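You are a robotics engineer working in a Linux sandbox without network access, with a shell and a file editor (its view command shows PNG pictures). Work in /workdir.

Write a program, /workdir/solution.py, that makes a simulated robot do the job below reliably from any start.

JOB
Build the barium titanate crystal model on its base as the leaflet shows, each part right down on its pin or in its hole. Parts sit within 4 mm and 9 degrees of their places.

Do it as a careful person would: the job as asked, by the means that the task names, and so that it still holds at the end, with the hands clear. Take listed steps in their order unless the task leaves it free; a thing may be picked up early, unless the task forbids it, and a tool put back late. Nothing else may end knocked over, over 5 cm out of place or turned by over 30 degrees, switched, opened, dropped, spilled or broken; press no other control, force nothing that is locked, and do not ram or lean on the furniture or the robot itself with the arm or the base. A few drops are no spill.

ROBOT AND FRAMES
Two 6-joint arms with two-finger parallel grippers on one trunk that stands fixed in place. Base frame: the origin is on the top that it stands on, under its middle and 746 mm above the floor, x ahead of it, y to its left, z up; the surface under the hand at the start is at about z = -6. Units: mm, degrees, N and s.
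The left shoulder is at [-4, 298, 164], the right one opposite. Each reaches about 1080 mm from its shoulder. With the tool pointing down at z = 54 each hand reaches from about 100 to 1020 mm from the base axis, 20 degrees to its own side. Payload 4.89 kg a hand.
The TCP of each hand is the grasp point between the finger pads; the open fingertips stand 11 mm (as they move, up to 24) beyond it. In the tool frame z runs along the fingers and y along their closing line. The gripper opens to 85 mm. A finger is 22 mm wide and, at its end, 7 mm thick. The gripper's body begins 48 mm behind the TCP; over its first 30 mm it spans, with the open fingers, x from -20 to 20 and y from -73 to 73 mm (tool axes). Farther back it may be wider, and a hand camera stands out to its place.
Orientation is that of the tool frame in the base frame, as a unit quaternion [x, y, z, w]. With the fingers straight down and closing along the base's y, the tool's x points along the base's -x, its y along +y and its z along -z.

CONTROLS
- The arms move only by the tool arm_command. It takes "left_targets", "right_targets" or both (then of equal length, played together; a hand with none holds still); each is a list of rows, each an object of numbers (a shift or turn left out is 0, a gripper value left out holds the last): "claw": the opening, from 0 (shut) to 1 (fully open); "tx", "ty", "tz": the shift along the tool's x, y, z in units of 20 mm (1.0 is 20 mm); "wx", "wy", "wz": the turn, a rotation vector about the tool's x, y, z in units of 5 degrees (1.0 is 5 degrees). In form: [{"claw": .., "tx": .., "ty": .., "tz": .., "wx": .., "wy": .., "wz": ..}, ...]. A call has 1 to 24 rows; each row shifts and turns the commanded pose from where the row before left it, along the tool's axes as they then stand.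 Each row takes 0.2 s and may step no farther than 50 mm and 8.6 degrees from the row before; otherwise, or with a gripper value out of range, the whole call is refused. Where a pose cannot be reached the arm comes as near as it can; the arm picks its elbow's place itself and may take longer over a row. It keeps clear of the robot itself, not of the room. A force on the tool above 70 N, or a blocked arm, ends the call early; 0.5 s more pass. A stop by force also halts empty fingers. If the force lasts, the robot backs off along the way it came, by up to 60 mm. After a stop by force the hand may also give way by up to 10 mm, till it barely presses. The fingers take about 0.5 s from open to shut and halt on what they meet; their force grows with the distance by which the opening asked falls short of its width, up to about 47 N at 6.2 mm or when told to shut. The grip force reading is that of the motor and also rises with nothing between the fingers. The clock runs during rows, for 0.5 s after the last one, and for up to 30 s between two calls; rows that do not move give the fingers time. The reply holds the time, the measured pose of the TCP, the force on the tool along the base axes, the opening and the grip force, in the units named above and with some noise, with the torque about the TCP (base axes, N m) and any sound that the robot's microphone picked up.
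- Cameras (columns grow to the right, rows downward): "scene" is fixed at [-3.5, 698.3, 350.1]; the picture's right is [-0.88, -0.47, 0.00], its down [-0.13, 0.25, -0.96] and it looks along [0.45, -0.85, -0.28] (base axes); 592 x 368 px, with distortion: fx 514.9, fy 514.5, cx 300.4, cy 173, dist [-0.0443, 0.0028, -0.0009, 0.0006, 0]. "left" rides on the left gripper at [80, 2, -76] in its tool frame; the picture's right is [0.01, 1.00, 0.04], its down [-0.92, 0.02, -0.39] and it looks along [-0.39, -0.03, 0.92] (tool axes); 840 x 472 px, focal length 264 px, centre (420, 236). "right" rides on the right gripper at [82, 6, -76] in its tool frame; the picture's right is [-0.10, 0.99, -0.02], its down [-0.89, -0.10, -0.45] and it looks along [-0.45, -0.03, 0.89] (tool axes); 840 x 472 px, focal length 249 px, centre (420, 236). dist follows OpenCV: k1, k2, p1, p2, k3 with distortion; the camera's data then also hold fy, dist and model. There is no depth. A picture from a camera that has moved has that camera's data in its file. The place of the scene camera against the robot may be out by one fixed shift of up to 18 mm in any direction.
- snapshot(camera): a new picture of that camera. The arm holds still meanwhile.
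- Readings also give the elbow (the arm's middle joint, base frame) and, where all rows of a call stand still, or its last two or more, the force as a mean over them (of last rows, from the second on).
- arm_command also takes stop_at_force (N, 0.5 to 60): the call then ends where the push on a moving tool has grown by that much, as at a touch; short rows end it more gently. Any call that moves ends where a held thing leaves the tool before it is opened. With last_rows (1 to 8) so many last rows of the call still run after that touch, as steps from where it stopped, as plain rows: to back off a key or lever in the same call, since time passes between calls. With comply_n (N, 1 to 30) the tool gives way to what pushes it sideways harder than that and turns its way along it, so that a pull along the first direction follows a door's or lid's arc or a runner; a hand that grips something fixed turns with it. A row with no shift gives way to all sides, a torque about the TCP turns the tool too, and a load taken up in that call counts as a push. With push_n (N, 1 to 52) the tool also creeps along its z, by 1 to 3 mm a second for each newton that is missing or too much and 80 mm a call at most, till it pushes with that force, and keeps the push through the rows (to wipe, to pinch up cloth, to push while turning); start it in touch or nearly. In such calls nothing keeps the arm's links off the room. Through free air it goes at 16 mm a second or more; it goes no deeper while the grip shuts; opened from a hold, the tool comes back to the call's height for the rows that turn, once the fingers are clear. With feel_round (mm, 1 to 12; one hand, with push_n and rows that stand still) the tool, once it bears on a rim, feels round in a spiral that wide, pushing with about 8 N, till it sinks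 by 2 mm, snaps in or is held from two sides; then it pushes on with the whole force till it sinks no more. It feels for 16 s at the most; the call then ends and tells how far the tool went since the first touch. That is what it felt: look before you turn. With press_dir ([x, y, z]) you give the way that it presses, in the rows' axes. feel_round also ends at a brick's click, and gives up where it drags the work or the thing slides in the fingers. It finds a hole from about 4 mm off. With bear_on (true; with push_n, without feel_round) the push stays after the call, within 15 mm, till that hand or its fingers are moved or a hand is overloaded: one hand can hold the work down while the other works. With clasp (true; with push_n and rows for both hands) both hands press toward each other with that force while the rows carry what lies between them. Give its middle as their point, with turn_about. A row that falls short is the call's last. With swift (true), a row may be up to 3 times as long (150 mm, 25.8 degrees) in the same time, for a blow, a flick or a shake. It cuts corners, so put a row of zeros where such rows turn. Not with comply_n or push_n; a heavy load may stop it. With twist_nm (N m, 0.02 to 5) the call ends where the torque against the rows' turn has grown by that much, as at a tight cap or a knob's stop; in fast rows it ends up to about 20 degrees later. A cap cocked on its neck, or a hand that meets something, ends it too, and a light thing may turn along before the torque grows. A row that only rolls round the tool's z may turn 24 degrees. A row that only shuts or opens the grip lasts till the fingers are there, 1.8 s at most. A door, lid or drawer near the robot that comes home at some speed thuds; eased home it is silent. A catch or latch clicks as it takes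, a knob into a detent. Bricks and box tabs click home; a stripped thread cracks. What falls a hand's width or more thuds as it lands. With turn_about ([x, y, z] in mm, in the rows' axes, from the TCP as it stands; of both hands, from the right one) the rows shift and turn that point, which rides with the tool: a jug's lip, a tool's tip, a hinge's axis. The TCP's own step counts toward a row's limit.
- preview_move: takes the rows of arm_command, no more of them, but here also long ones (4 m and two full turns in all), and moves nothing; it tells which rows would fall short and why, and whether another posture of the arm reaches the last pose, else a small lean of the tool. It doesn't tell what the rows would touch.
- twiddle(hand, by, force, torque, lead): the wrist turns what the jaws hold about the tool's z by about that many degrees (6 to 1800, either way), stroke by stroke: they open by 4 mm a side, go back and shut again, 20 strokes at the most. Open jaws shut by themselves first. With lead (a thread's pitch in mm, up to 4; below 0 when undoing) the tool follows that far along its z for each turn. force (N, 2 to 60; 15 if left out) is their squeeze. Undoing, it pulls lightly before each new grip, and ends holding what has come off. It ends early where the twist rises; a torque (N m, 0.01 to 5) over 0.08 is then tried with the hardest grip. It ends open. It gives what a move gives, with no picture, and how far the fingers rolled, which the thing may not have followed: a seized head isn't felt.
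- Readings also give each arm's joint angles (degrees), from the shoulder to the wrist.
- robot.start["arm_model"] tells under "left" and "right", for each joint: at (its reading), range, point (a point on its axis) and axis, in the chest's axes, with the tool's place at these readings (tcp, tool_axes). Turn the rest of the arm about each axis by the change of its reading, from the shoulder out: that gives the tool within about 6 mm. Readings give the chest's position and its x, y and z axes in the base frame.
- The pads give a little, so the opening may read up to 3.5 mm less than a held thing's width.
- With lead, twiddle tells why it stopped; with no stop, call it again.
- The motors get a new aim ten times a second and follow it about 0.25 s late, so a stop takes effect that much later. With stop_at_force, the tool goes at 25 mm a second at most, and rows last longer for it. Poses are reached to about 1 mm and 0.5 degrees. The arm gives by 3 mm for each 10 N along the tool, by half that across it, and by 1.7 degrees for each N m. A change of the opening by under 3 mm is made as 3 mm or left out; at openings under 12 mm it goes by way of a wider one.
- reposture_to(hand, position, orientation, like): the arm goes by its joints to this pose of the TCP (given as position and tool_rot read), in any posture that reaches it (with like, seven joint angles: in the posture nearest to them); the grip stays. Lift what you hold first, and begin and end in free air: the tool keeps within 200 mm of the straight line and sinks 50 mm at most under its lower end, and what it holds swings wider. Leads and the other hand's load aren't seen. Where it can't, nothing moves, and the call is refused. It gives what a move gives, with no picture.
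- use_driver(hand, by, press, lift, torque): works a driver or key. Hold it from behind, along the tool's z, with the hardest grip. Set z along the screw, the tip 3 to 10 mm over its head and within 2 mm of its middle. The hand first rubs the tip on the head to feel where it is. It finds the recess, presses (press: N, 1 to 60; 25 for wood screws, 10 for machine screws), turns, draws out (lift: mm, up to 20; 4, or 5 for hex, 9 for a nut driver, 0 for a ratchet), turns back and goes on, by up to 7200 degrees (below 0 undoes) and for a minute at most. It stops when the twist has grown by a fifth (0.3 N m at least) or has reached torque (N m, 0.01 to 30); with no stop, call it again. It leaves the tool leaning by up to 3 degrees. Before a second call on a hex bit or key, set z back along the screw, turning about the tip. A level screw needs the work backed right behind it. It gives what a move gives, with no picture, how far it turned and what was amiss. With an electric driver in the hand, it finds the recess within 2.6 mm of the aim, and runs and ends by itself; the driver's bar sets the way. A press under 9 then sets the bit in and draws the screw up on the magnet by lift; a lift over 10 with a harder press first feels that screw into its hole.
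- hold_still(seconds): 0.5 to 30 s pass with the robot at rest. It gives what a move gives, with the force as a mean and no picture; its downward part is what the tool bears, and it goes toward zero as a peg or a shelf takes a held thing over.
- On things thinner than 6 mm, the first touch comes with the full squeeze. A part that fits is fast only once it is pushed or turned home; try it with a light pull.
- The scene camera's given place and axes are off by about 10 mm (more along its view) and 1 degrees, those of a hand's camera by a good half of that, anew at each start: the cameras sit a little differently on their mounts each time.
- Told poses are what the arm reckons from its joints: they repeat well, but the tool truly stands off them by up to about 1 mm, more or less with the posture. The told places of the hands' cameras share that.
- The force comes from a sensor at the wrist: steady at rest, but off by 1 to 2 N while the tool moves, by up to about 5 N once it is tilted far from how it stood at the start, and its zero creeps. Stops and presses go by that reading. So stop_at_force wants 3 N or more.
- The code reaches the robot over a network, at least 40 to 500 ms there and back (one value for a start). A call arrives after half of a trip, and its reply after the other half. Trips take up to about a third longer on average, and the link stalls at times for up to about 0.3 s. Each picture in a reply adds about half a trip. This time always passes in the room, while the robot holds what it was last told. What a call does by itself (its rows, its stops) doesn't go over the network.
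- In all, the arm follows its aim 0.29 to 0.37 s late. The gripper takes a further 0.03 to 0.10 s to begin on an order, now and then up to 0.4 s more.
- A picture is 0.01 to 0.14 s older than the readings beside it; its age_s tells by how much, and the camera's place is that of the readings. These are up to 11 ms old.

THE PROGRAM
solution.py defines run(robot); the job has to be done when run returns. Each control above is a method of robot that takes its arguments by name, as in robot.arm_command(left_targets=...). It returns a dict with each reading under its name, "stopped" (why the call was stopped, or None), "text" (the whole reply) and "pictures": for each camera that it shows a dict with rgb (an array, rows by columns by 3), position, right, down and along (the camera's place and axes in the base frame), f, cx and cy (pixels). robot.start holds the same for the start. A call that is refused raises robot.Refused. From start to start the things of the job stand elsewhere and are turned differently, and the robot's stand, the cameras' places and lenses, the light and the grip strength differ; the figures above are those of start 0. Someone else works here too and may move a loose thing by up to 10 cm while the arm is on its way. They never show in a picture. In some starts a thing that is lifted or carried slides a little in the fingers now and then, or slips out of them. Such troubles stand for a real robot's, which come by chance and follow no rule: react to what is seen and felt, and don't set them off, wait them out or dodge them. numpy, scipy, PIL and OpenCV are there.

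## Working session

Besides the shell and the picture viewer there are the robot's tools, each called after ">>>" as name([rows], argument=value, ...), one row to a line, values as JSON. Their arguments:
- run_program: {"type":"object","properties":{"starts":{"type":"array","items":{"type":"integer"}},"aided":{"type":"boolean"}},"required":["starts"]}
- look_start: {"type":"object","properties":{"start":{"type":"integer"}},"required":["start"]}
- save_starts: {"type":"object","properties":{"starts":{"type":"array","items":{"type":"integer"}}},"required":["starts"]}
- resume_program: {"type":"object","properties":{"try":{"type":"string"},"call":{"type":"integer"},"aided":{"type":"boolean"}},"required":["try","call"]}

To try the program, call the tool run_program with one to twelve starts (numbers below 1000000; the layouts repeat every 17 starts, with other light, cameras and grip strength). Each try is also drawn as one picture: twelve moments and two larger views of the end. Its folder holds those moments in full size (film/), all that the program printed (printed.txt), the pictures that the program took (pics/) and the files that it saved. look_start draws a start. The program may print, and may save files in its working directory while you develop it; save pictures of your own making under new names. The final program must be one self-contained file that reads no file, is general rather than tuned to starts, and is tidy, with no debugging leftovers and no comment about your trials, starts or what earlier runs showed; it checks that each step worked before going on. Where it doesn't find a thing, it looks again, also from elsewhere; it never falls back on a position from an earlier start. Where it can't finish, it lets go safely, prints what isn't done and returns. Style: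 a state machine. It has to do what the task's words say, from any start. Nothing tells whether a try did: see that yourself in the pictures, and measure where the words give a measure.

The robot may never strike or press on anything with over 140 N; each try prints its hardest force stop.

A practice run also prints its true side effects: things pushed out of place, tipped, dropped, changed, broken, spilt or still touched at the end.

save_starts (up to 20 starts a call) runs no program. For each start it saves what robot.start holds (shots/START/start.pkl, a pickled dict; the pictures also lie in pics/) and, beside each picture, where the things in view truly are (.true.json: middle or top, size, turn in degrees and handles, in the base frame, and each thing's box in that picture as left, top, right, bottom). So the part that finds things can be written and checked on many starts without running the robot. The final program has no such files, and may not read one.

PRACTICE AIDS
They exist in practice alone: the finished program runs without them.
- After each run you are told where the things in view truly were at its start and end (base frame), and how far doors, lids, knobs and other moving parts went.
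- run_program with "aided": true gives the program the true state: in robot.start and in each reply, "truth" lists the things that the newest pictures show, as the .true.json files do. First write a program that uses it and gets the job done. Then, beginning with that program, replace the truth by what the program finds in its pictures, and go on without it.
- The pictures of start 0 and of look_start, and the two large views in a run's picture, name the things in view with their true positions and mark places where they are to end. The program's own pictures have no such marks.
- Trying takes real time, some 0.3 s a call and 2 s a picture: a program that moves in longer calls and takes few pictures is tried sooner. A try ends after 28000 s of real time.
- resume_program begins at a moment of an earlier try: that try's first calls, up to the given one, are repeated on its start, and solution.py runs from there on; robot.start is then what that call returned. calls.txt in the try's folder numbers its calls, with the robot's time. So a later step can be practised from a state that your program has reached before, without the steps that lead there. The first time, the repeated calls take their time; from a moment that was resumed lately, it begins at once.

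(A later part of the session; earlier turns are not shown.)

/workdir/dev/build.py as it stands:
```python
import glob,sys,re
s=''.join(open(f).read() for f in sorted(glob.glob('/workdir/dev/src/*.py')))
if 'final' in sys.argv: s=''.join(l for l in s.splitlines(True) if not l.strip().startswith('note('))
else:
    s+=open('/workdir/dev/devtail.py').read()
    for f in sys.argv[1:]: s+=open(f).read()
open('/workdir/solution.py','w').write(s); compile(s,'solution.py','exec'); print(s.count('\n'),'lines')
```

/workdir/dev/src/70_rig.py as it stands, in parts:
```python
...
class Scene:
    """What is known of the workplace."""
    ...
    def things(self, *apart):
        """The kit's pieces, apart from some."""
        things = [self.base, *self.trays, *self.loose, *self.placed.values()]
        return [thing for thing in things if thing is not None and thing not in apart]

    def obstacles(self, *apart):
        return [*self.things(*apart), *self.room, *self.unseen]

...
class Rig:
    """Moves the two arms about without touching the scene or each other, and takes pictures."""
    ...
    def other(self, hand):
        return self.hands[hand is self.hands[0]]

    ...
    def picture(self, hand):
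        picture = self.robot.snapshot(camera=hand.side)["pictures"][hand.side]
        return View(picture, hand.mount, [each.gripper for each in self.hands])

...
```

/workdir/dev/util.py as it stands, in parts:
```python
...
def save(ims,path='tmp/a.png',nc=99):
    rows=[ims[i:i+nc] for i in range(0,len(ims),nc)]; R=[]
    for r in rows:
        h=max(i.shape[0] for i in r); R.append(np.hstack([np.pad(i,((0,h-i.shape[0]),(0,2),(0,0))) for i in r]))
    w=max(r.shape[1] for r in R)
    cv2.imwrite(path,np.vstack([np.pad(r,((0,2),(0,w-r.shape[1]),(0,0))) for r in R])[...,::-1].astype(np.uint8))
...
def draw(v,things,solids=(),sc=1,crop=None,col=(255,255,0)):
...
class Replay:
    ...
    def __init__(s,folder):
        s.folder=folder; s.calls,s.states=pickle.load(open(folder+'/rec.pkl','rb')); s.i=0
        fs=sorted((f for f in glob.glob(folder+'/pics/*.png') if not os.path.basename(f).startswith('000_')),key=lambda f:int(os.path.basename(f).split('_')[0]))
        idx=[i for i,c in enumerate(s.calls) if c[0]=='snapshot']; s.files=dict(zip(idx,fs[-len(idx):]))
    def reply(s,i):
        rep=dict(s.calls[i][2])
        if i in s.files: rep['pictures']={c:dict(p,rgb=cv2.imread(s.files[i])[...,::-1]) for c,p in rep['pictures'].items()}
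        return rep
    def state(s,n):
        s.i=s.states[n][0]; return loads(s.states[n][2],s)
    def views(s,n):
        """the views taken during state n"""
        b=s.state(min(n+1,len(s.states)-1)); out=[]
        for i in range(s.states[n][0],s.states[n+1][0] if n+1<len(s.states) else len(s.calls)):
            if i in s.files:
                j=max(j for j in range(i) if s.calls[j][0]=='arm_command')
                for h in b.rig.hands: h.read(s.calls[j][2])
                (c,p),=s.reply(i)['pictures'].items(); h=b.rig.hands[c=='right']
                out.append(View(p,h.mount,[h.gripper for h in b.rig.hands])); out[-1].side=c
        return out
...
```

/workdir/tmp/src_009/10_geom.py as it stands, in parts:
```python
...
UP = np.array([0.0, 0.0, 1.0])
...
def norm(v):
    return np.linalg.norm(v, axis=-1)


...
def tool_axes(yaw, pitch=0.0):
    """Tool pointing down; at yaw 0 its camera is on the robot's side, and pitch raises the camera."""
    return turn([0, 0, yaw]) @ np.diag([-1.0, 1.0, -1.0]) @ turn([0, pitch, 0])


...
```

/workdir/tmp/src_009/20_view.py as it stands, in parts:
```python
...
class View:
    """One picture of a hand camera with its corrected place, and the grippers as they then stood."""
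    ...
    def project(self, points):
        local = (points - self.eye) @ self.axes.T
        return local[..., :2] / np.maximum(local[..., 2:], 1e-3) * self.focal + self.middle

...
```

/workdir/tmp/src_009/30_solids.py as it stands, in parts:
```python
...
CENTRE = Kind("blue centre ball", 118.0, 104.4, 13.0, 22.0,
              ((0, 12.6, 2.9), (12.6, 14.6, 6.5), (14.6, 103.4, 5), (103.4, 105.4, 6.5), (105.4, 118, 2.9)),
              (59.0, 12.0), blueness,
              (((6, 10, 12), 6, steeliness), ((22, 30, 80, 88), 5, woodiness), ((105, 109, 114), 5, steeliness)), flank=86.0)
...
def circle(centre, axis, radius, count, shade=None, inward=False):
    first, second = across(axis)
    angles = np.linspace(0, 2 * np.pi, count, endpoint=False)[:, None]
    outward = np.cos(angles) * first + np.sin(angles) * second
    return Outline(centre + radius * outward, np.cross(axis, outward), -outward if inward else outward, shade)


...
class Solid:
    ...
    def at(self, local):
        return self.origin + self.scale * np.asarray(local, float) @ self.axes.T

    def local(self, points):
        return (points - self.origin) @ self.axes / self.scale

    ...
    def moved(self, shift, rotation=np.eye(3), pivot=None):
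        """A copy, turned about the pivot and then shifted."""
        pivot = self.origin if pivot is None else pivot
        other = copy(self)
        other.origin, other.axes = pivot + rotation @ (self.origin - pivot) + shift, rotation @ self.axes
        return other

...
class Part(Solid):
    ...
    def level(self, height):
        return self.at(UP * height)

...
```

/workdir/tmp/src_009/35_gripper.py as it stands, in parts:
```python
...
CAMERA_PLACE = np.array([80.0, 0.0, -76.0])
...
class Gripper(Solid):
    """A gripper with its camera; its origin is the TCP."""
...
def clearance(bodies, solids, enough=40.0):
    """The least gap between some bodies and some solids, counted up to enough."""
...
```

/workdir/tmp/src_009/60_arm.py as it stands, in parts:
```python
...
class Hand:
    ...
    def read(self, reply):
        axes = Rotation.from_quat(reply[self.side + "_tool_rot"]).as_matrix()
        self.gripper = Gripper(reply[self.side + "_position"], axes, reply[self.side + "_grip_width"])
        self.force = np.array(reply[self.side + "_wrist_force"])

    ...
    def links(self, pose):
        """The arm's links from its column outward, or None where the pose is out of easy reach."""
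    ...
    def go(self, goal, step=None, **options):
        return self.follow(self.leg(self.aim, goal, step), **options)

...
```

View /workdir/runs/010_start0/film.png

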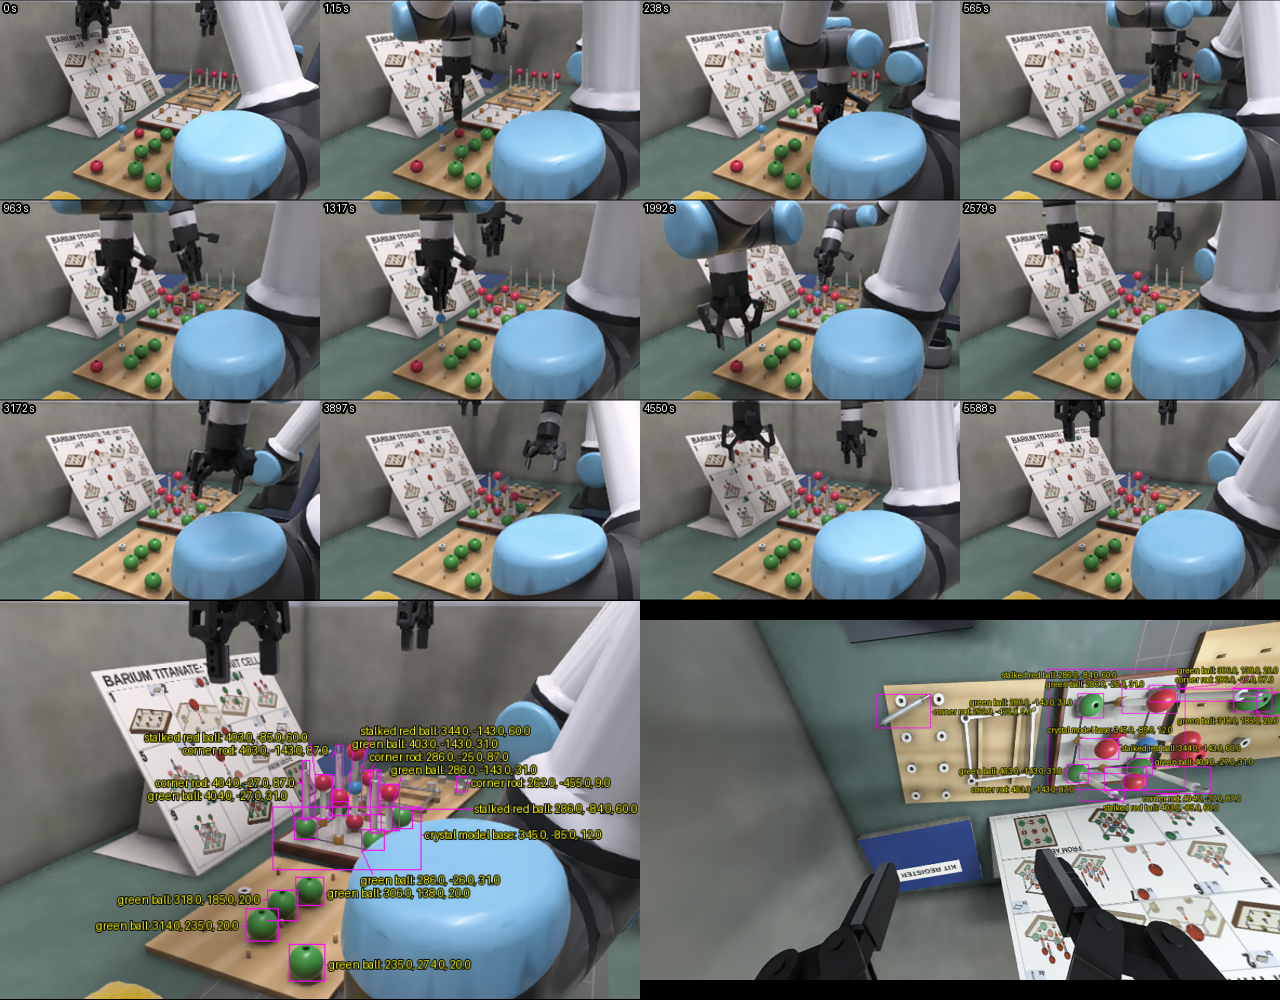

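```bash
cd /workdir && grep -E "lacking|\] rod |sighted (stalk|corner)|neighbours.*co" runs/010_start0/out.txt | head -26 | cut -c1-170; echo; grep -E "lacking|\] rod |sighted (stalk|corner)|neighbours.*co|refind" runs/010_start8/out.txt | head -40 | cut -c1-170
```

```text
[48] [311.95 171.77   3.92] 4 [('BallTray', 0), ('Tray', -4)] lacking ['stalked red ball', 'corner rod', 'square frame'] tilted
[60] rod [ 298.87 -412.5     4.56] 0.72 428
[60] rod [ 244.94 -411.25    4.74] 0.74 314
[60] rod [ 425.92 -400.77    6.12] 0.67 470
[60] rod [ 350.15 -391.5     4.57] 0.68 471
[60] [ 341.12 -350.83    3.92] 4 [('BallTray', 0), ('RodTray', 176)] lacking [] tilted
[162] [289.91 253.69   3.92] 4 [('BallTray', 0), ('RodTray', 176)] lacking [] tilted
[186] sighted stalked red ball [ 0.07  0.2  -0.08] 0.75 83 0.00 [ 0.  0. -1.] 45.27
[186] neighbours st0.75 st0.94 st0.96 sq0.78 co0.63 co0.72 co0.56
[416] [ 421.95 -463.97    3.92] 4 [('BallTray', 0), ('RodTray', 176)] lacking [] tilted
[419] sighted stalked red ball [ 0.34 -0.05 -0.09] 0.82 82 15.00 [ 0.  0. -1.] 45.27
[419] neighbours st1.00 co0.79 st0.87 st0.73 co0.74 co0.79 co0.68 st0.64
[609] [ 364.44 -460.26    3.92] 4 [('BallTray', 0), ('RodTray', 176)] lacking [] tilted
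[612] sighted stalked red ball [ 0.18 -0.06 -0.08] 0.60 84 15.00 [ 0.  0. -1.] 45.27
[638] sighted stalked red ball [-0.02 -0.29 -0.07] 0.70 84 30.00 [ 0.  0. -1.] 45.27
[638] neighbours co0.79 st0.76 co0.74 co0.56 co0.73 st0.73
[660] sighted stalked red ball [ 0.04  0.16 -0.06] 0.62 84 75.00 [ 0.  0. -1.] 45.27
[660] neighbours st0.78 co0.64 st0.65 co0.73 co0.68 co0.60
[680] sighted stalked red ball [ 0.03  0.02 -0.06] 0.64 64 45.00 [-0.18 -0.18 -0.97] 45.27
[680] neighbours st0.67 co0.48 co0.71 co0.66
[930] [382.54 172.4    3.92] 4 [('BallTray', 0), ('RodTray', 176)] lacking [] tilted
[1163] [382.87 172.31   3.92] 4 [('BallTray', 0), ('RodTray', 176)] lacking [] tilted
[1396] [382.63 172.31   3.92] 4 [('BallTray', 0), ('RodTray', 176)] lacking [] tilted
[1629] [381.96 172.49   3.92] 4 [('BallTray', 0), ('RodTray', 176)] lacking [] tilted
[1862] [382.88 171.93   3.92] 4 [('BallTray', 0), ('RodTray', 176)] lacking [] tilted
[2097] [382.09 172.44   3.92] 4 [('BallTray', 0), ('RodTray', 176)] lacking [] tilted

[46] [330.51 125.96   3.91] 4 [('BallTray', 4), ('Tray', -9)] lacking ['stalked red ball', 'corner rod', 'square frame'] tilted
[58] rod [ 197.31 -430.04    5.58] 0.72 240
[58] rod [ 254.04 -439.62    5.83] 0.58 376
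[58] rod [ 367.79 -456.92    5.91] 0.68 457
[58] rod [ 333.59 -441.91    3.71] 0.63 457
[58] [ 288.88 -400.34    3.91] 4 [('BallTray', 4), ('RodTray', 171)] lacking ['stalked red ball'] tilted
[70] [ 340.56 -148.48   14.49] 4 [('BallTray', 4), ('RodTray', 171)] lacking ['stalked red ball'] tilted
[118] [140.56 -18.48  -5.71] 4 [('BallTray', 4), ('RodTray', 171)] lacking ['stalked red ball'] tilted
[130] refind corner rod [0. 0. 0.] 0.00 0
[130] [ 140.56 -278.48   -5.71] 4 [('BallTray', 4), ('RodTray', 171)] lacking ['stalked red ball', 'corner rod'] tilted
[142] [530.56 171.52  -5.71] 4 [('BallTray', 4), ('RodTray', 171)] lacking ['stalked red ball', 'corner rod'] tilted
[154] [ 530.56 -468.48   -5.71] 4 [('BallTray', 4), ('RodTray', 171)] lacking ['stalked red ball', 'corner rod'] tilted
[166] [340.56 331.52  -5.71] 4 [('BallTray', 4), ('RodTray', 171)] lacking ['stalked red ball', 'corner rod'] tilted
[178] [ 340.56 -628.48   -5.71] 4 [('BallTray', 4), ('RodTray', 171)] lacking ['corner rod'] tilted
[288] sighted stalked red ball [ 0.68 -0.   -0.1 ] 0.65 81 0.00 [ 0.  0. -1.] 44.86
[288] neighbours co0.63 sq0.74 co0.64 co0.42 st0.80 st0.89 st0.96
[307] sighted stalked red ball [-0.17 -0.28 -0.07] 0.56 80 60.00 [ 0.  0. -1.] 44.86
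[307] neighbours co0.60 co0.55 co0.75 st0.65 st0.57 st0.92
[329] sighted stalked red ball [-0.42 -0.79 -0.04] 0.56 57 -30.00 [-0.22  0.13 -0.97] 44.86
[329] neighbours co0.53 sq0.70 co0.69 st0.90 st0.79
[349] sighted stalked red ball [ 0.55 -0.08 -0.08] 0.88 48 30.00 [-0.43 -0.25 -0.87] 44.86
[349] neighbours co0.75 st0.94
[603] [399.82 130.62   3.91] 4 [('BallTray', 4), ('RodTray', 171)] lacking ['corner rod'] tilted
[615] [330.4  126.14   3.91] 4 [('BallTray', 4), ('RodTray', 171)] lacking ['corner rod'] tilted
[629] rod [ 197.25 -430.25    5.43] 0.60 149
[629] [ 289.22 -400.47    3.91] 4 [('BallTray', 4), ('RodTray', 171)] lacking ['corner rod'] tilted
[645] [ 340.45 -148.76   14.29] 4 [('BallTray', 4), ('RodTray', 171)] lacking ['corner rod'] tilted
[683] [140.45 -18.76  -5.91] 4 [('BallTray', 4), ('RodTray', 171)] lacking ['corner rod'] tilted
[695] rod [ 197.73 -430.31    3.09] 0.53 80
[695] rod [ 263.14 -409.26    3.97] 0.45 157
[695] [ 140.45 -278.76   -5.91] 4 [('BallTray', 4), ('RodTray', 171)] lacking ['corner rod'] tilted
[707] [530.45 171.24  -5.91] 4 [('BallTray', 4), ('RodTray', 171)] lacking ['corner rod'] tilted
[719] [ 530.45 -468.76   -5.91] 4 [('BallTray', 4), ('RodTray', 171)] lacking ['corner rod'] tilted
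[731] [340.45 331.24  -5.91] 4 [('BallTray', 4), ('RodTray', 171)] lacking ['corner rod'] tilted
[743] [ 340.45 -628.76   -5.91] 4 [('BallTray', 4), ('RodTray', 171)] lacking ['corner rod'] tilted
[784] sighted corner rod [ 0.53 -0.36  0.01] 0.05 110 0.00 [ 0.  0. -1.] 28.51
[797] refind corner rod [-0.78  1.37  0.3 ] 0.11 434
[797] refind square frame [-3.4  -1.06  2.1 ] 0.46 767
[797] refind corner rod [-3.3  -1.6  -0.32] 0.25 260
[797] rod [ 253.71 -448.26    7.09] 0.59 283
```

```bash
cd /workdir && grep -v preview runs/010_start0/out.txt | awk -F'[][]' '$2>=676 && $2<=692' | cut -c1-190 | head -24; grep -E "sighted corner|refind" runs/010_start0/out.txt | head -8 | cut -c1-150; grep -E "sighted corner" -A1 runs/010_start0/out.txt | grep neigh
```

```text
[677] base [-0.02 -0.02 -0.21] 0.98 150 [0.27 0.32 0.22] 0.98 126
[677] shown stalked red ball 0.73 183
[677] offset [ 0.31 -0.05  0.29] 0.46
[677] == APPROACH 8 #64 cpu 122
[679] right 10 t 807.10 [ 243.25 -464.62  169.05] err [-0.35  0.42 -0.95] [ 0.17 -0.14 -0.09] F [-0.8  0.4  0.6] w 45.20 None 
[680] sighted stalked red ball [ 0.03  0.02 -0.06] 0.64 64 45.00 [-0.18 -0.18 -0.97] 45.27
[680] neighbours st0.67 co0.48 co0.71 co0.66
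[680] == GRASP 8 #65 cpu 123
[681] right 13 t 813.20 [ 243.27 -464.61   87.22] err [-0.27 -0.69 -0.32] [ 0.11 -0.02 -0.06] F [-0.6  0.   1.8] w 45.20 None 
[682] right 2 t 815.70 [ 243.19 -464.82   87.13] err [ 0.01 -0.48 -0.03] [ 0.07 -0.01 -0.04] F [-1.1  0.1  4.8] w 28.80 None 
[683] right 5 t 817.90 [ 243.19 -464.86  115.12] err [-0.29  0.06 -0.62] [ 0.07 -0.01 -0.03] F [-0.5  0.2  0.6] w 28.80 None 
[683] == CARRY 8 #66 cpu 123
[685] right 24 t 824.60 [287.92 -85.05 213.5 ] err [-0.22  0.05 -0.2 ] [-0.05 -0.05  0.04] F [-1.4 -0.1  0.3] w 28.80 None 
[686] right 4 t 826.50 [287.92 -85.05 131.  ] err [ 0.08  0.05 -0.4 ] [-0.05 -0.05  0.04] F [-0.5 -1.   1.1] w 28.80 None 
[686] == ALIGN 8 #67 cpu 123
[688] base [0.13 0.03 0.24] 0.99 115 [0.27 0.3  0.46] 0.96 126
[688] load [ 0.37 -0.04 -0.05] [-0.1  -0.03 -0.03] 0.63 125
[688] == INSERT 8 #68 cpu 125
[689] right 15 t 833.50 [288.45 -84.79  96.09] err [-0.25  0.09  3.61] [ 0.06 -0.08 -0.  ] F [-0.5  0.1  1.9] w 28.80 stopped in row 15 (right hand): the force on the tool changed by as much
[689] depth0 [-0.25  0.09  0.61]
[691] base [ 0.11 -0.11 -0.15] 1.00 111 [0.16 0.29 0.22] 0.98 125
[691] load [-0.29 -0.12  0.25] [-0.29  0.32 -0.08] 0.78 133
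[691] offset [ 0.16 -0.11  0.44] 0.43
[691] == RELEASE 8 #69 cpu 126
[162] refind green ball [-0.71  0.19 -0.72] 0.08 256
[2146] sighted corner rod [-0.56  0.19 -0.01] 0.85 110 0.00 [ 0.  0. -1.] 28.68
[2400] sighted corner rod [-0.25 -0.49 -0.02] 0.81 106 0.00 [ 0.  0. -1.] 28.68
[2633] sighted corner rod [ 0.05 -0.1   0.  ] 0.68 106 0.00 [ 0.  0. -1.] 28.68
[2867] refind corner rod [-0.38  0.47 -0.24] 0.46 467
[2978] sighted corner rod [-0.01 -0.11 -0.01] 0.68 106 0.00 [ 0.  0. -1.] 28.68
[3002] sighted corner rod [-0.04 -0.16  0.01] 0.74 110 0.00 [ 0.  0. -1.] 28.68
[3021] sighted corner rod [-0.22 -0.2  -0.02] 0.64 105 0.00 [ 0.  0. -1.] 28.68
[2146] neighbours sq0.71 co0.64 co0.85 co0.81 co0.82
[2400] neighbours sq0.76 co0.80 co0.69 co0.69
[3002] neighbours sq0.76 co0.75 co0.78
[3021] neighbours co0.66
```

```bash
cd /workdir; grep -E "== SURVEY" runs/010_start0/out.txt | awk -F'[][]' '$2>2840 && $2<2990' | head -3; cat > tmp/t.py <<'E'
exec(open('dev/util.py').read())
R=Replay('runs/010_start8'); vs=R.views(2); b=R.state(3)
ims=[draw(v,b.scene.loose,b.scene.things(),sc=1)[::-1,::-1] for v in vs]
save(ims,nc=2)
for v in vs: print(v.eye)
E
python tmp/t.py
```

```text
[2852] == SURVEY 11 #126 cpu 496
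[2867] == SURVEY 11 #127 cpu 500
[2879] == SURVEY 11 #128 cpu 504
[ 381.04 -293.15  243.21]
[ 195.82 -295.42  243.41]
[ 277.64 -421.67  242.04]
[ 393.04 -514.07  241.49]
```

View /workdir/tmp/a.png

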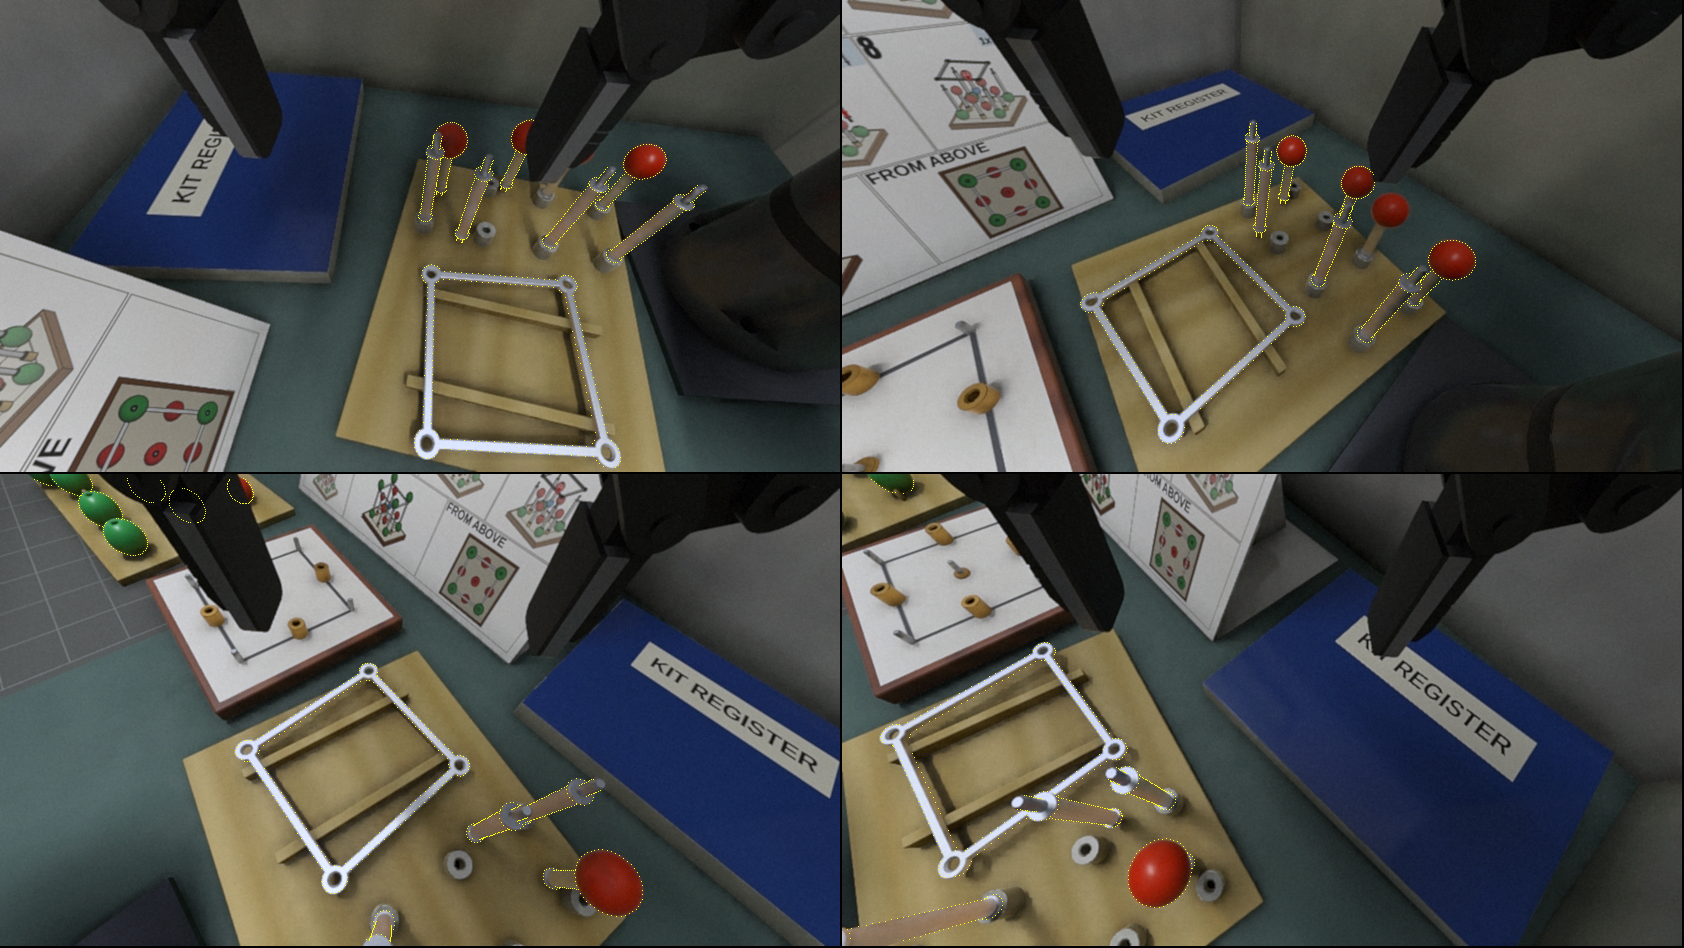

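```bash
cd /workdir && grep -v preview runs/010_start7/out.txt | grep -B5 "!!" | grep -E "sighted|stopped|GRASP" | cut -c1-200; grep -E "\] tray|lacking" runs/010_start7/out.txt | head -6 | cut -c1-150; echo; for s in 2 14; do grep -v preview runs/010_start$s/out.txt | grep -v -E "\] (left|right) |evidence" | grep -B3 -A6 "!!" | grep -E "sighted|neigh|refind|lacking|APPROACH|rod " | cut -c1-170; echo; done
```

```text
[167] sighted drilled red ball [ 0.08 -0.29 -0.08] 0.80 64 -75.00 [-0.07  0.25 -0.97] 45.49
[167] == GRASP 0 #11 cpu 53
[168] right 11 t 202.50 [ 255.41 -186.49   29.24] err [ 0.69 -0.01  9.86] [-0.3  -0.12  0.06] F [ 0.7 -0.8 -0.6] w 45.10 stopped in row 9 (right hand): the force on the tool changed by as much as was 
[199] sighted drilled red ball [ 0.26 -0.38 -0.08] 0.70 64 -75.00 [-0.07  0.25 -0.97] 45.49
[199] == GRASP 0 #16 cpu 66
[200] right 12 t 254.20 [ 255.88 -186.06   29.6 ] err [ 0.82 -0.64  9.5 ] [-0.38 -0.2  -0.18] F [ 0.6 -0.7 -0.7] w 45.10 stopped in row 10 (right hand): the force on the tool changed by as much as was
[219] sighted drilled red ball [ 0.24 -0.1  -0.08] 0.80 64 -75.00 [-0.07  0.25 -0.97] 45.49
[219] == GRASP 0 #20 cpu 74
[220] right 12 t 291.60 [ 255.56 -186.38   32.82] err [ 0.34 -0.12  6.68] [-0.06 -0.   -0.08] F [ 0.3 -0.9 -0.6] w 45.10 stopped in row 12 (right hand): the force on the tool changed by as much as was
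[239] sighted drilled red ball [-0.12 -0.27 -0.09] 0.84 64 -90.00 [ 0.    0.26 -0.97] 45.49
[239] == GRASP 0 #24 cpu 81
[240] right 12 t 325.90 [ 254.24 -186.38   29.53] err [ 0.46 -0.32  9.77] [ 0.12 -0.16 -0.02] F [ 0.9 -0.9 -1.2] w 45.10 stopped in row 10 (right hand): the force on the tool changed by as much as was
[46] tray [339.75 311.28   1.35] 0.83
[46] [339.83 311.02   1.35] 4 [('RodTray', -1), ('Tray', 5)] lacking ['drilled red ball', 'green ball', 'stalked red ball', 'blue centre ball', 'corne
[58] tray [ 331.29 -258.84    1.35] 0.81
[58] [ 330.66 -258.94    1.35] 4 [('RodTray', -1), ('BallTray', -175)] lacking ['stalked red ball', 'corner rod', 'square frame'] tilted drilled red b
[70] [344.89   9.55  12.16] 4 [('RodTray', -1), ('BallTray', -175)] lacking ['stalked red ball', 'corner rod', 'square frame'] tilted drilled red ball
[82] tray [340.08 311.15   1.35] 0.66

[100] sighted green ball [0.48 0.56 0.  ] 0.88 64 -15.00 [ 0.  0. -1.] 50.29
[100] neighbours gr0.70 gr0.84 gr0.78 gr0.86 gr0.86 gr0.72 gr0.80 gr0.75 bl0.67
[102] sighted green ball [0.05 0.02 0.  ] 0.00 64 -14.99 [-0.  0. -1.] 50.29
[115] refind green ball [ 0.9  -0.3  -0.12] 0.07 256
[115] [215.38 184.22   4.99] 4 [('BallTray', 8), ('RodTray', -177)] lacking [] tilted
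[115] == APPROACH 1 #12 cpu 31
[3331] == APPROACH 12 #143 cpu 553
[3334] sighted corner rod [-1.38  3.2  -0.01] 0.74 104 0.00 [ 0.  0. -1.] 28.38
[3334] neighbours sq0.82 co0.23 co0.15
[3334] !! a corner rod is no longer where it was 
[3347] refind corner rod [-0.22  2.32  0.2 ] 0.60 296
[3347] [ 446.03 -339.29    4.99] 4 [('BallTray', 8), ('RodTray', -177)] lacking [] tilted
[3347] == APPROACH 12 #146 cpu 556
[3390] == APPROACH 14 #158 cpu 567
[3393] sighted corner rod [-0.7   3.32 -0.01] 0.79 105 30.00 [ 0.  0. -1.] 28.38
[3393] neighbours co0.15
[3393] !! a corner rod is no longer where it was 
[3406] [ 275.31 -347.74    4.99] 4 [('BallTray', 8), ('RodTray', -177)] lacking [] tilted
[3406] == APPROACH 14 #161 cpu 569
[3409] sighted corner rod [ 0.3   0.04 -0.02] 0.78 103 30.00 [ 0.  0. -1.] 28.38
[3468] sighted green ball [ 0.74 -0.52 -0.01] 0.58 64 0.00 [-0.26  0.   -0.97] 50.29
[3468] neighbours gr0.95 gr0.91 gr0.48
[3470] sighted green ball [-0.48 -0.06 -0.  ] 0.34 64 0.00 [-0.26 -0.   -0.97] 50.29
[3483] [248.88 337.33   4.99] 4 [('BallTray', 8), ('RodTray', -177)] lacking [] tilted
[3483] == APPROACH 17 #182 cpu 587
[3486] sighted green ball [ 0.9   0.38 -0.  ] 0.52 64 0.00 [-0.26  0.   -0.97] 50.29

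[59] sighted drilled red ball [-0.08 -0.33 -0.03] 0.83 64 15.00 [ 0.  0. -1.] 46.44
[59] neighbours gr0.61 gr0.77 gr0.89 dr0.84 dr0.78 bl0.71
[61] sighted drilled red ball [0. 0. 0.] 0.00 64 14.99 [-0.  0. -1.] 46.44
[74] refind drilled red ball [0.38 0.89 0.43] 0.03 256
[74] [ 455.52 -193.7     4.57] 4 [('RodTray', -178), ('BallTray', -17)] lacking [] tilted
[74] == APPROACH 0 #6 cpu 26
```

```bash
cd /workdir && grep -v preview runs/010_start7/out.txt | grep -v -E "\] (left|right) |evidence green" | sed -n 2,42p | cut -c1-260
```

```text
[6] leaflet 0.76 [499.19  85.26  -5.58] -2.00 [-212.  188.]
[6] wall 0.02 666.00 91
[6] wall 0.02 528.00 -88
[6] layout [342.51   7.7   15.  ] 0.98 [array([332.96, 313.9 ,   4.22]), array([ 330.87, -261.1 ,    4.22])]
[18] calibrated 1.00 5 [344.87   8.6   12.44] 0.98 [-1.14  3.05 -4.26  0.52  0.29 -0.51]
[18] leaflet 0.80 [505.41  82.02  -8.15] -2.00 [-208.  196.]
[18] wall 0.02 670.00 92
[18] wall 0.02 532.00 -89
[18] layout [344.87   8.6   12.44] 0.98 [array([339.7 , 310.87,   1.66]), array([ 330.85, -261.19,    1.66])]
[34] calibrated 0.99 5 [344.89   9.55  12.16] 0.98 [-0.71 -3.93 -1.98  0.48 -0.4   0.17]
[34] leaflet 0.81 [506.54 114.95  -8.48] -2.00 [-240.  172.]
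[34] wall 0.02 670.00 92
[34] wall 0.02 530.00 -88
[34] layout [344.89   9.55  12.16] 0.98 [array([339.83, 311.02,   1.35]), array([ 330.66, -258.94,    1.35])]
[34] == SURVEY 0 #1 cpu 4
[46] tray [339.75 311.28   1.35] 0.83
[46] evidence drilled red ball [294.63 404.33  75.57] 0.28
[46] evidence stalked red ball [294.63 404.33  75.57] 1.18
[46] evidence drilled red ball [430.46 416.67  76.88] 0.24
[46] evidence stalked red ball [430.46 416.67  76.88] 1.00
[46] evidence drilled red ball [371.75 418.38  76.83] 0.26
[46] evidence stalked red ball [371.75 418.38  76.83] 1.04
[46] frame 0.53 840
[46] rod [378.01 336.24   2.01] 0.68 426
[46] rod [408.48 345.87   2.02] 0.70 445
[46] rod [295.18 348.83   1.88] 0.71 418
[46] [339.83 311.02   1.35] 4 [('RodTray', -1), ('Tray', 5)] lacking ['drilled red ball', 'green ball', 'stalked red ball', 'blue centre ball', 'corner rod', 'square frame'] tilted
[46] == SURVEY 0 #2 cpu 14
[58] tray [ 331.29 -258.84    1.35] 0.81
[58] evidence drilled red ball [ 254.06 -182.16   13.94] 0.86
[58] evidence stalked red ball [ 254.06 -182.16   13.94] 0.12
[58] evidence drilled red ball [ 267.03 -329.87   14.48] 0.82
[58] evidence stalked red ball [ 267.03 -329.87   14.48] 0.24
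[58] evidence blue centre ball [ 261.27 -264.7    62.25] 1.17
[58] frame 0.17 544
[58] [ 330.66 -258.94    1.35] 4 [('RodTray', -1), ('BallTray', -175)] lacking ['stalked red ball', 'corner rod', 'square frame'] tilted drilled red ball [ 267.81 -330.76    1.47] 4.9;
[58] == SURVEY 0 #3 cpu 27
[70] follow base [ 0.12 -0.77 -0.18] 0.98 757
[70] frame 0.26 665
[70] [344.89   9.55  12.16] 4 [('RodTray', -1), ('BallTray', -175)] lacking ['stalked red ball', 'corner rod', 'square frame'] tilted drilled red ball [ 267.81 -330.76    1.47] 4.9;
[70] == SURVEY 0 #4 cpu 31
```

```bash
cd /workdir && grep -E "\] frame " runs/010_start7/out.txt | head -20 | tr '\n' ' '; cat > tmp/t.py <<'E'
exec(open('dev/util.py').read())
R=Replay('runs/010_start7'); vs=R.views(1); b=R.state(12); sc=b.scene
ims=[draw(v,sc.loose,sc.things(),sc=.6)[::-1,::-1] for v in vs[:3]]
v=R.views(10)[-1]; p=b.plan.part; tr=sc.trays[1]
class P(Solid):
    def outlines(s,eye): return [circle(tr.at([x,y,h]),UP,r,12) for x,y,r,h in tr.posts]
    def own_distance(s,l): return np.ones(l.shape[:-1])*99
ims.append(draw(v,[p,P(tr.origin,tr.axes),tr],[],sc=1.6,crop=(p.centre,250,200))[::-1,::-1])
for v in R.views(2)[:2]: ims.append(draw(v,[p,P(tr.origin,tr.axes),tr],[],sc=2.5,crop=(p.centre+[30,-30,0],250,200))[::-1,::-1])
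save(ims,nc=3)
print(tr.local(p.centre),tr.local(b.plan.pose.at([0,26,22])),tr.local(b.plan.pose.at([0,-26,22])))
E
python tmp/t.py
```

```text
[46] frame 0.53 840 [58] frame 0.17 544 [70] frame 0.26 665 [82] frame 0.64 707 [ 71.33 -83.88  13.05] [ 45.6  -90.27   6.77] [ 97.68 -80.98   6.75]
```

View /workdir/tmp/a.png

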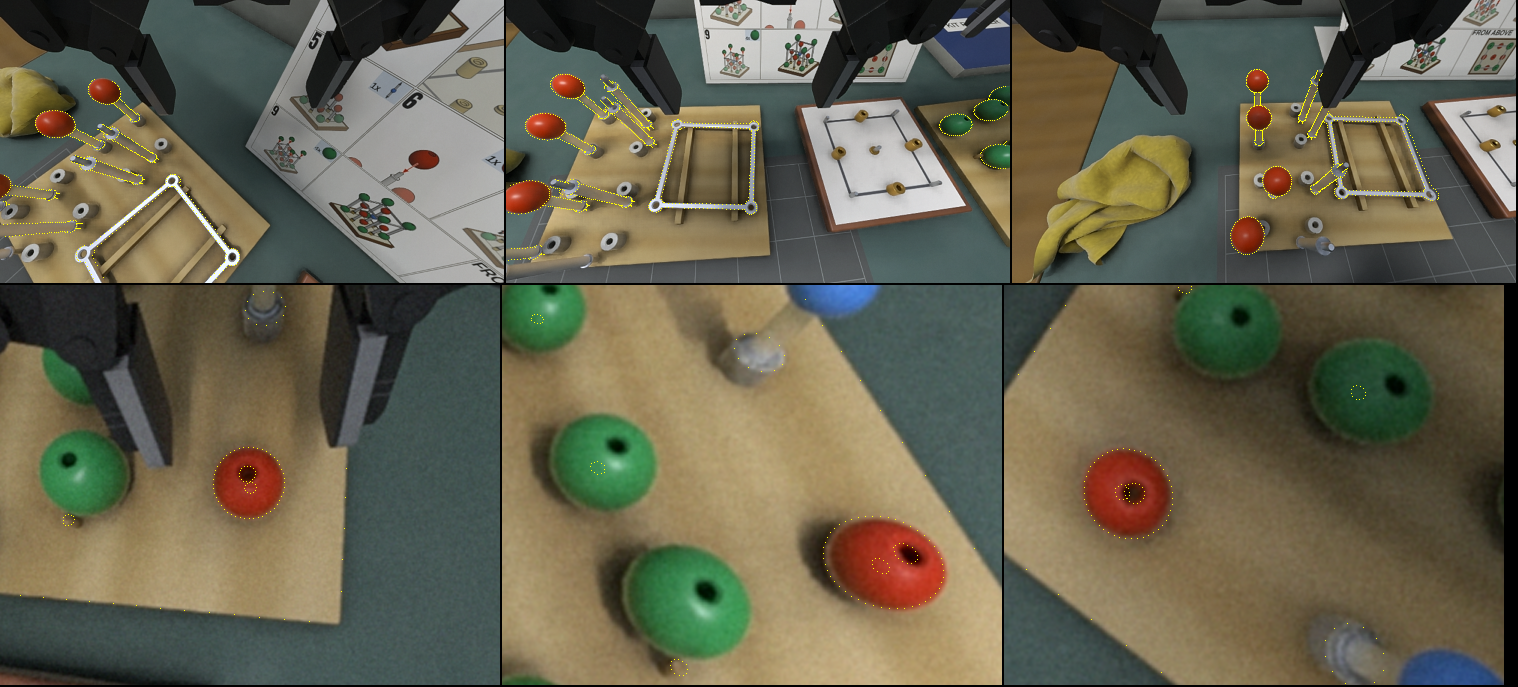

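```bash
cd /workdir && cat > tmp/t.py <<'E'
exec(open('dev/util.py').read())
R=Replay('runs/010_start14'); C=[]
for n,(i,name,_) in enumerate(R.states):
    if name=='INSERT':
        b=R.state(n); h=b.hand; o=b.rig.other(h)
        e=h.gripper.local(o.gripper.at(CAMERA_PLACE)); l=o.gripper.local(h.gripper.at([0,0,-110]))-CAMERA_PLACE
        C.append((abs(e[0]/e[1])+3*max(0,-l[0]/l[2]-.9),n,e,l))
C.sort(key=lambda c:c[0]); ims=[]
for c in C[:3]:
    print(c); b=R.state(c[1]+1); v=[v for v in R.views(c[1]) if v.side!=b.hand.side][-1]; g=b.hand.gripper
    im=cv2.resize((255*(v.rgb/255).clip(0,1)**.45).astype(np.uint8),None,fx=1.5,fy=1.5)
    for p in (v.project(g.at(g.points[(g.points[:,2]<-45)]))*1.5).astype(int): cv2.circle(im,tuple(p),1,(255,255,0),-1)
    ims.append(im[::-1,::-1][:560,330:930])
save(ims)
E
python tmp/t.py
```

```text
(np.float64(0.012937581033007475), 127, array([  3.98, 307.48,  39.87]), array([  58.67, -271.98,  199.  ]))
(np.float64(0.03686671062822139), 22, array([ 11.31, 306.74, -86.06]), array([ -23.39, -276.29,  133.83]))
(np.float64(0.059082831740682136), 139, array([ 18.11, 306.57,  30.47]), array([  18.56, -303.32,  147.3 ]))
```

View /workdir/tmp/a.png

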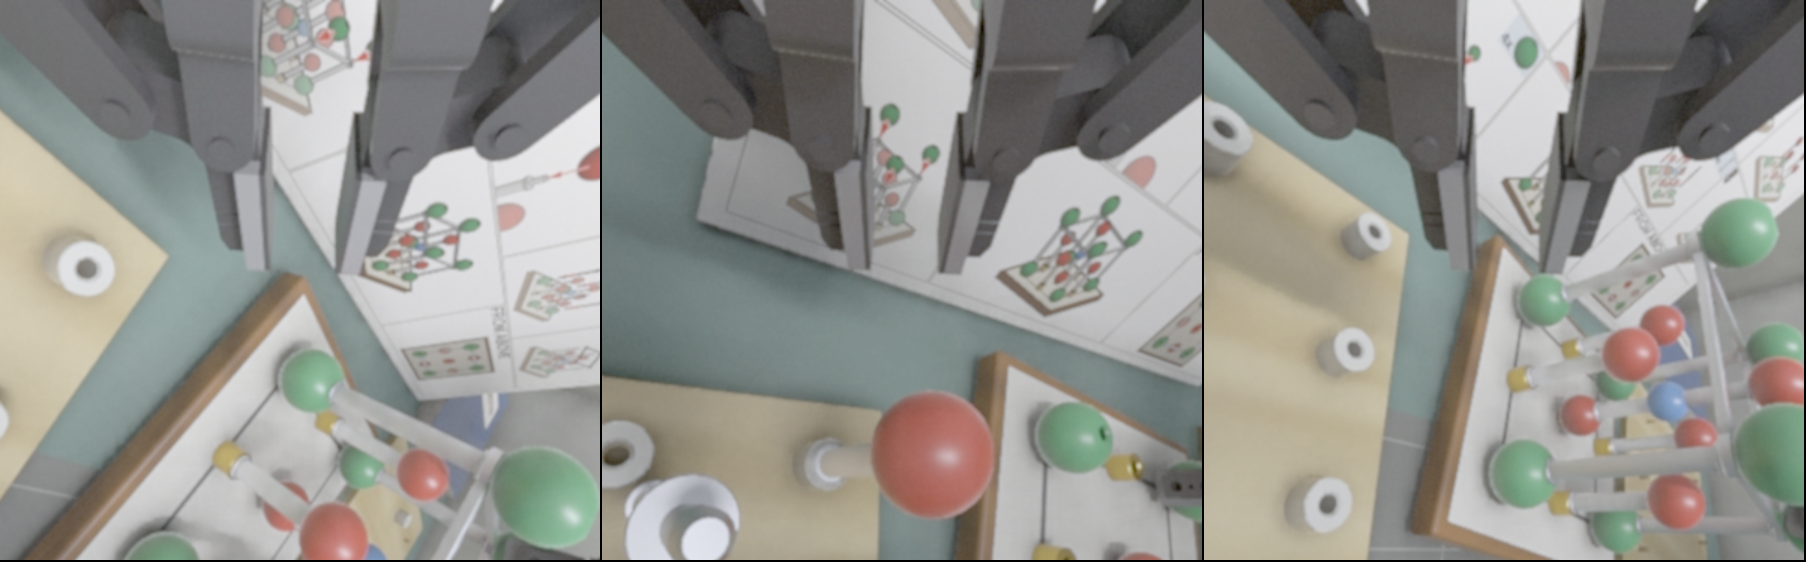

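```bash
cd /workdir && cat > tmp/t.py <<'E'
exec(open('dev/util.py').read())
C=[]
for run in ('010_start14','010_start7','010_start8'):
    R=Replay('runs/'+run); b=R.state(3)
    for i,c in enumerate(R.calls):
        if c[0]=='arm_command':
            for h in b.rig.hands: h.read(c[2])
        elif c[0]=='snapshot':
            (side,p),=c[2]['pictures'].items(); o=b.rig.hands[side=='right']; g=b.rig.other(o).gripper
            e=g.local(o.gripper.at(CAMERA_PLACE)); l=o.gripper.local(g.at([0,0,-130]))-CAMERA_PLACE
            if l[2]>0 and -.8<l[0]/l[2]<.25 and abs(l[1]/l[2])<1.45: C.append((abs(e[0]/e[1])+norm(e)/300,run,i,g,o.mount))
C.sort(key=lambda c:c[0]); ims=[]; print(len(C))
for c in C[:8:2]:
    R=Replay('runs/'+c[1]); (s,p),=R.reply(c[2])['pictures'].items(); v=View(p,c[4]); g=c[3]; print(c[:3],g.local(v.eye))
    im=cv2.resize((255*(v.rgb/255).clip(0,1)**.45).astype(np.uint8),None,fx=2,fy=2)
    for p in (v.project(g.at(g.points[(g.points[:,2]<-45)]))*2).astype(int): cv2.circle(im,tuple(p),1,(255,255,0),-1)
    u,w=(v.project(g.at([10,0,-90]))*2).astype(int); im=np.pad(im,((220,220),(220,220),(0,0)))
    ims.append(im[w:w+440,u:u+440])
save(ims)
E
python tmp/t.py
```

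```text
0Traceback (most recent call last):
  File "/workdir/tmp/t.py", line 19, in <module>
    save(ims)
    ~~~~^^^^^
  File "<string>", line 33, in save
ValueError: max() iterable argument is empty
```

View /workdir/tmp/a.png

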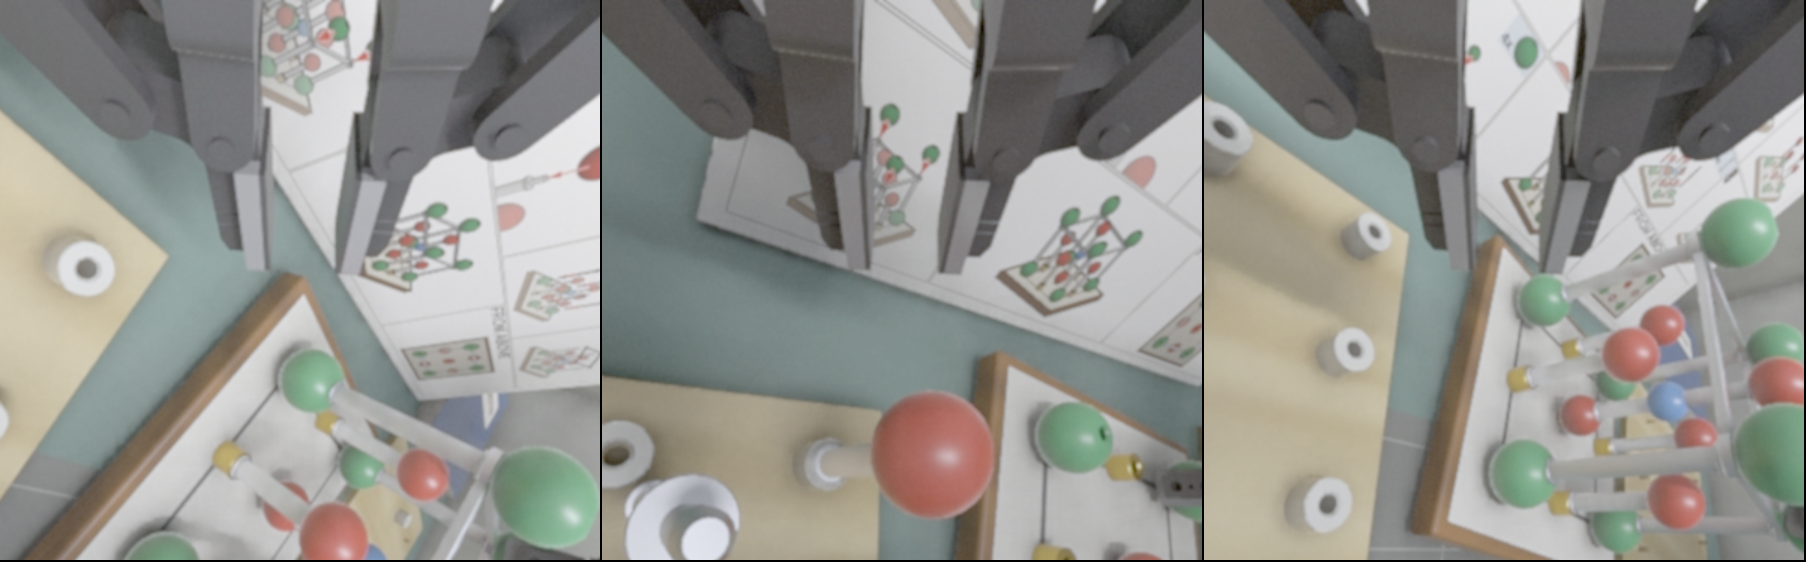

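```bash
cd /workdir && cat > tmp/t.py <<'E'
exec(open('dev/util.py').read())
R=Replay('runs/010_start7')
for n in (11,16,20,24):
    b=R.state(n); h=b.hand; i=R.states[n][0]; rep=R.calls[i][2]; h.read(rep); g=h.gripper; sc=b.scene
    blue=[p for p in sc.loose if p.kind is CENTRE][0]
    print(n,g.origin,'blue top in tool',g.local(blue.level(118)),'gap',round(clearance([g],[blue]),1),'others',sorted(round(float(clearance([g],[t])),1) for t in sc.obstacles(blue))[:3],'links',round(clearance(h.links(g),sc.obstacles()),1),rep['right_moment'])
print(rep['text'][:400])
for n,(i,name,_) in enumerate(R.states):
    if name=='GRASP' and n>24:
        b=R.state(n); blue=[p for p in b.scene.loose if p.kind is CENTRE]
        if blue and norm(blue[0].origin-b.plan.part.origin)<120: print(n,b.plan.part.kind.name,b.plan.pose.origin,b.plan.pose.local(blue[0].level(118)))
E
python tmp/t.py; cat > tmp/h_side.py <<'E'

def _run(robot):
    rig=Rig(robot,Scene()); L,R=rig.hands
    for h in rig.hands: h.go(h.aim.moved((350-h.aim.origin[2])*UP))
    R.go(Gripper([350,-150,300],tool_axes(0),45))
    ax=tool_axes(-90,-70)
    L.go(Gripper([350,200,400],tool_axes(-90),85))
    L.go(Gripper(np.array([350,100,420.])-ax@CAMERA_PLACE,ax,85))
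    for yaw in (0,90,-90):
        R.go(Gripper([350,-150,300],tool_axes(yaw),45)); rig.picture(L)
E
python dev/build.py tmp/h_side.py
```

```text
11 [ 256.1 -186.5   39.1] blue top in tool [-53.83 -15.15 -98.04] gap 10.3 others [7.3, 13.2, 13.7] links 32.1 [0.14, 0.1, 0.01]
16 [ 256.7 -186.7   39.1] blue top in tool [-53.56 -15.09 -98.04] gap 10.0 others [7.3, 12.1, 13.7] links 32.1 [0.11, 0.08, 0.0]
20 [ 255.9 -186.5   39.5] blue top in tool [-53.02 -14.81 -98.1 ] gap 9.6 others [7.7, 12.9, 14.1] links 32.4 [0.15, 0.05, -0.01]
24 [ 254.7 -186.7   39.3] blue top in tool [-53.83   7.73 -98.36] gap 11.0 others [7.5, 13.8, 14.3] links 30.4 [0.15, 0.14, 0.0]
t: 325.9
left_position: [422.2, 403.3, 174.8]
left_tool_rot: [0.381, 0.924, 0.0, 0.0]
left_wrist_force: [-0.3, 0.5, -0.5]
left_moment: [-0.1, -0.04, -0.01]
left_grip_width: 85.1
left_grip_force: 0.0
left_joint angles: [-19.1, -16.9, 0.0, 130.0, 113.1, 90.0, -63.9]
left_elbow: [-54.9, 373.0, 571.0]
right_position: [254.7, -186.7, 39.3]
right_tool_rot: [0.701, 0.701, 0.094, -0.092]
right_wrist_force
28 drilled red ball [ 260.81 -178.62   29.57] [ 81.71 -74.55 -57.46]
52 green ball [ 334.71 -224.37   30.97] [ 43.34 -71.02 -89.22]
82 blue centre ball [ 261.71 -264.39  109.36] [ -0.07   0.08 -10.87]
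87 blue centre ball [ 261.09 -264.04  109.88] [ -0.    -0.02 -10.87]
1972 lines
```

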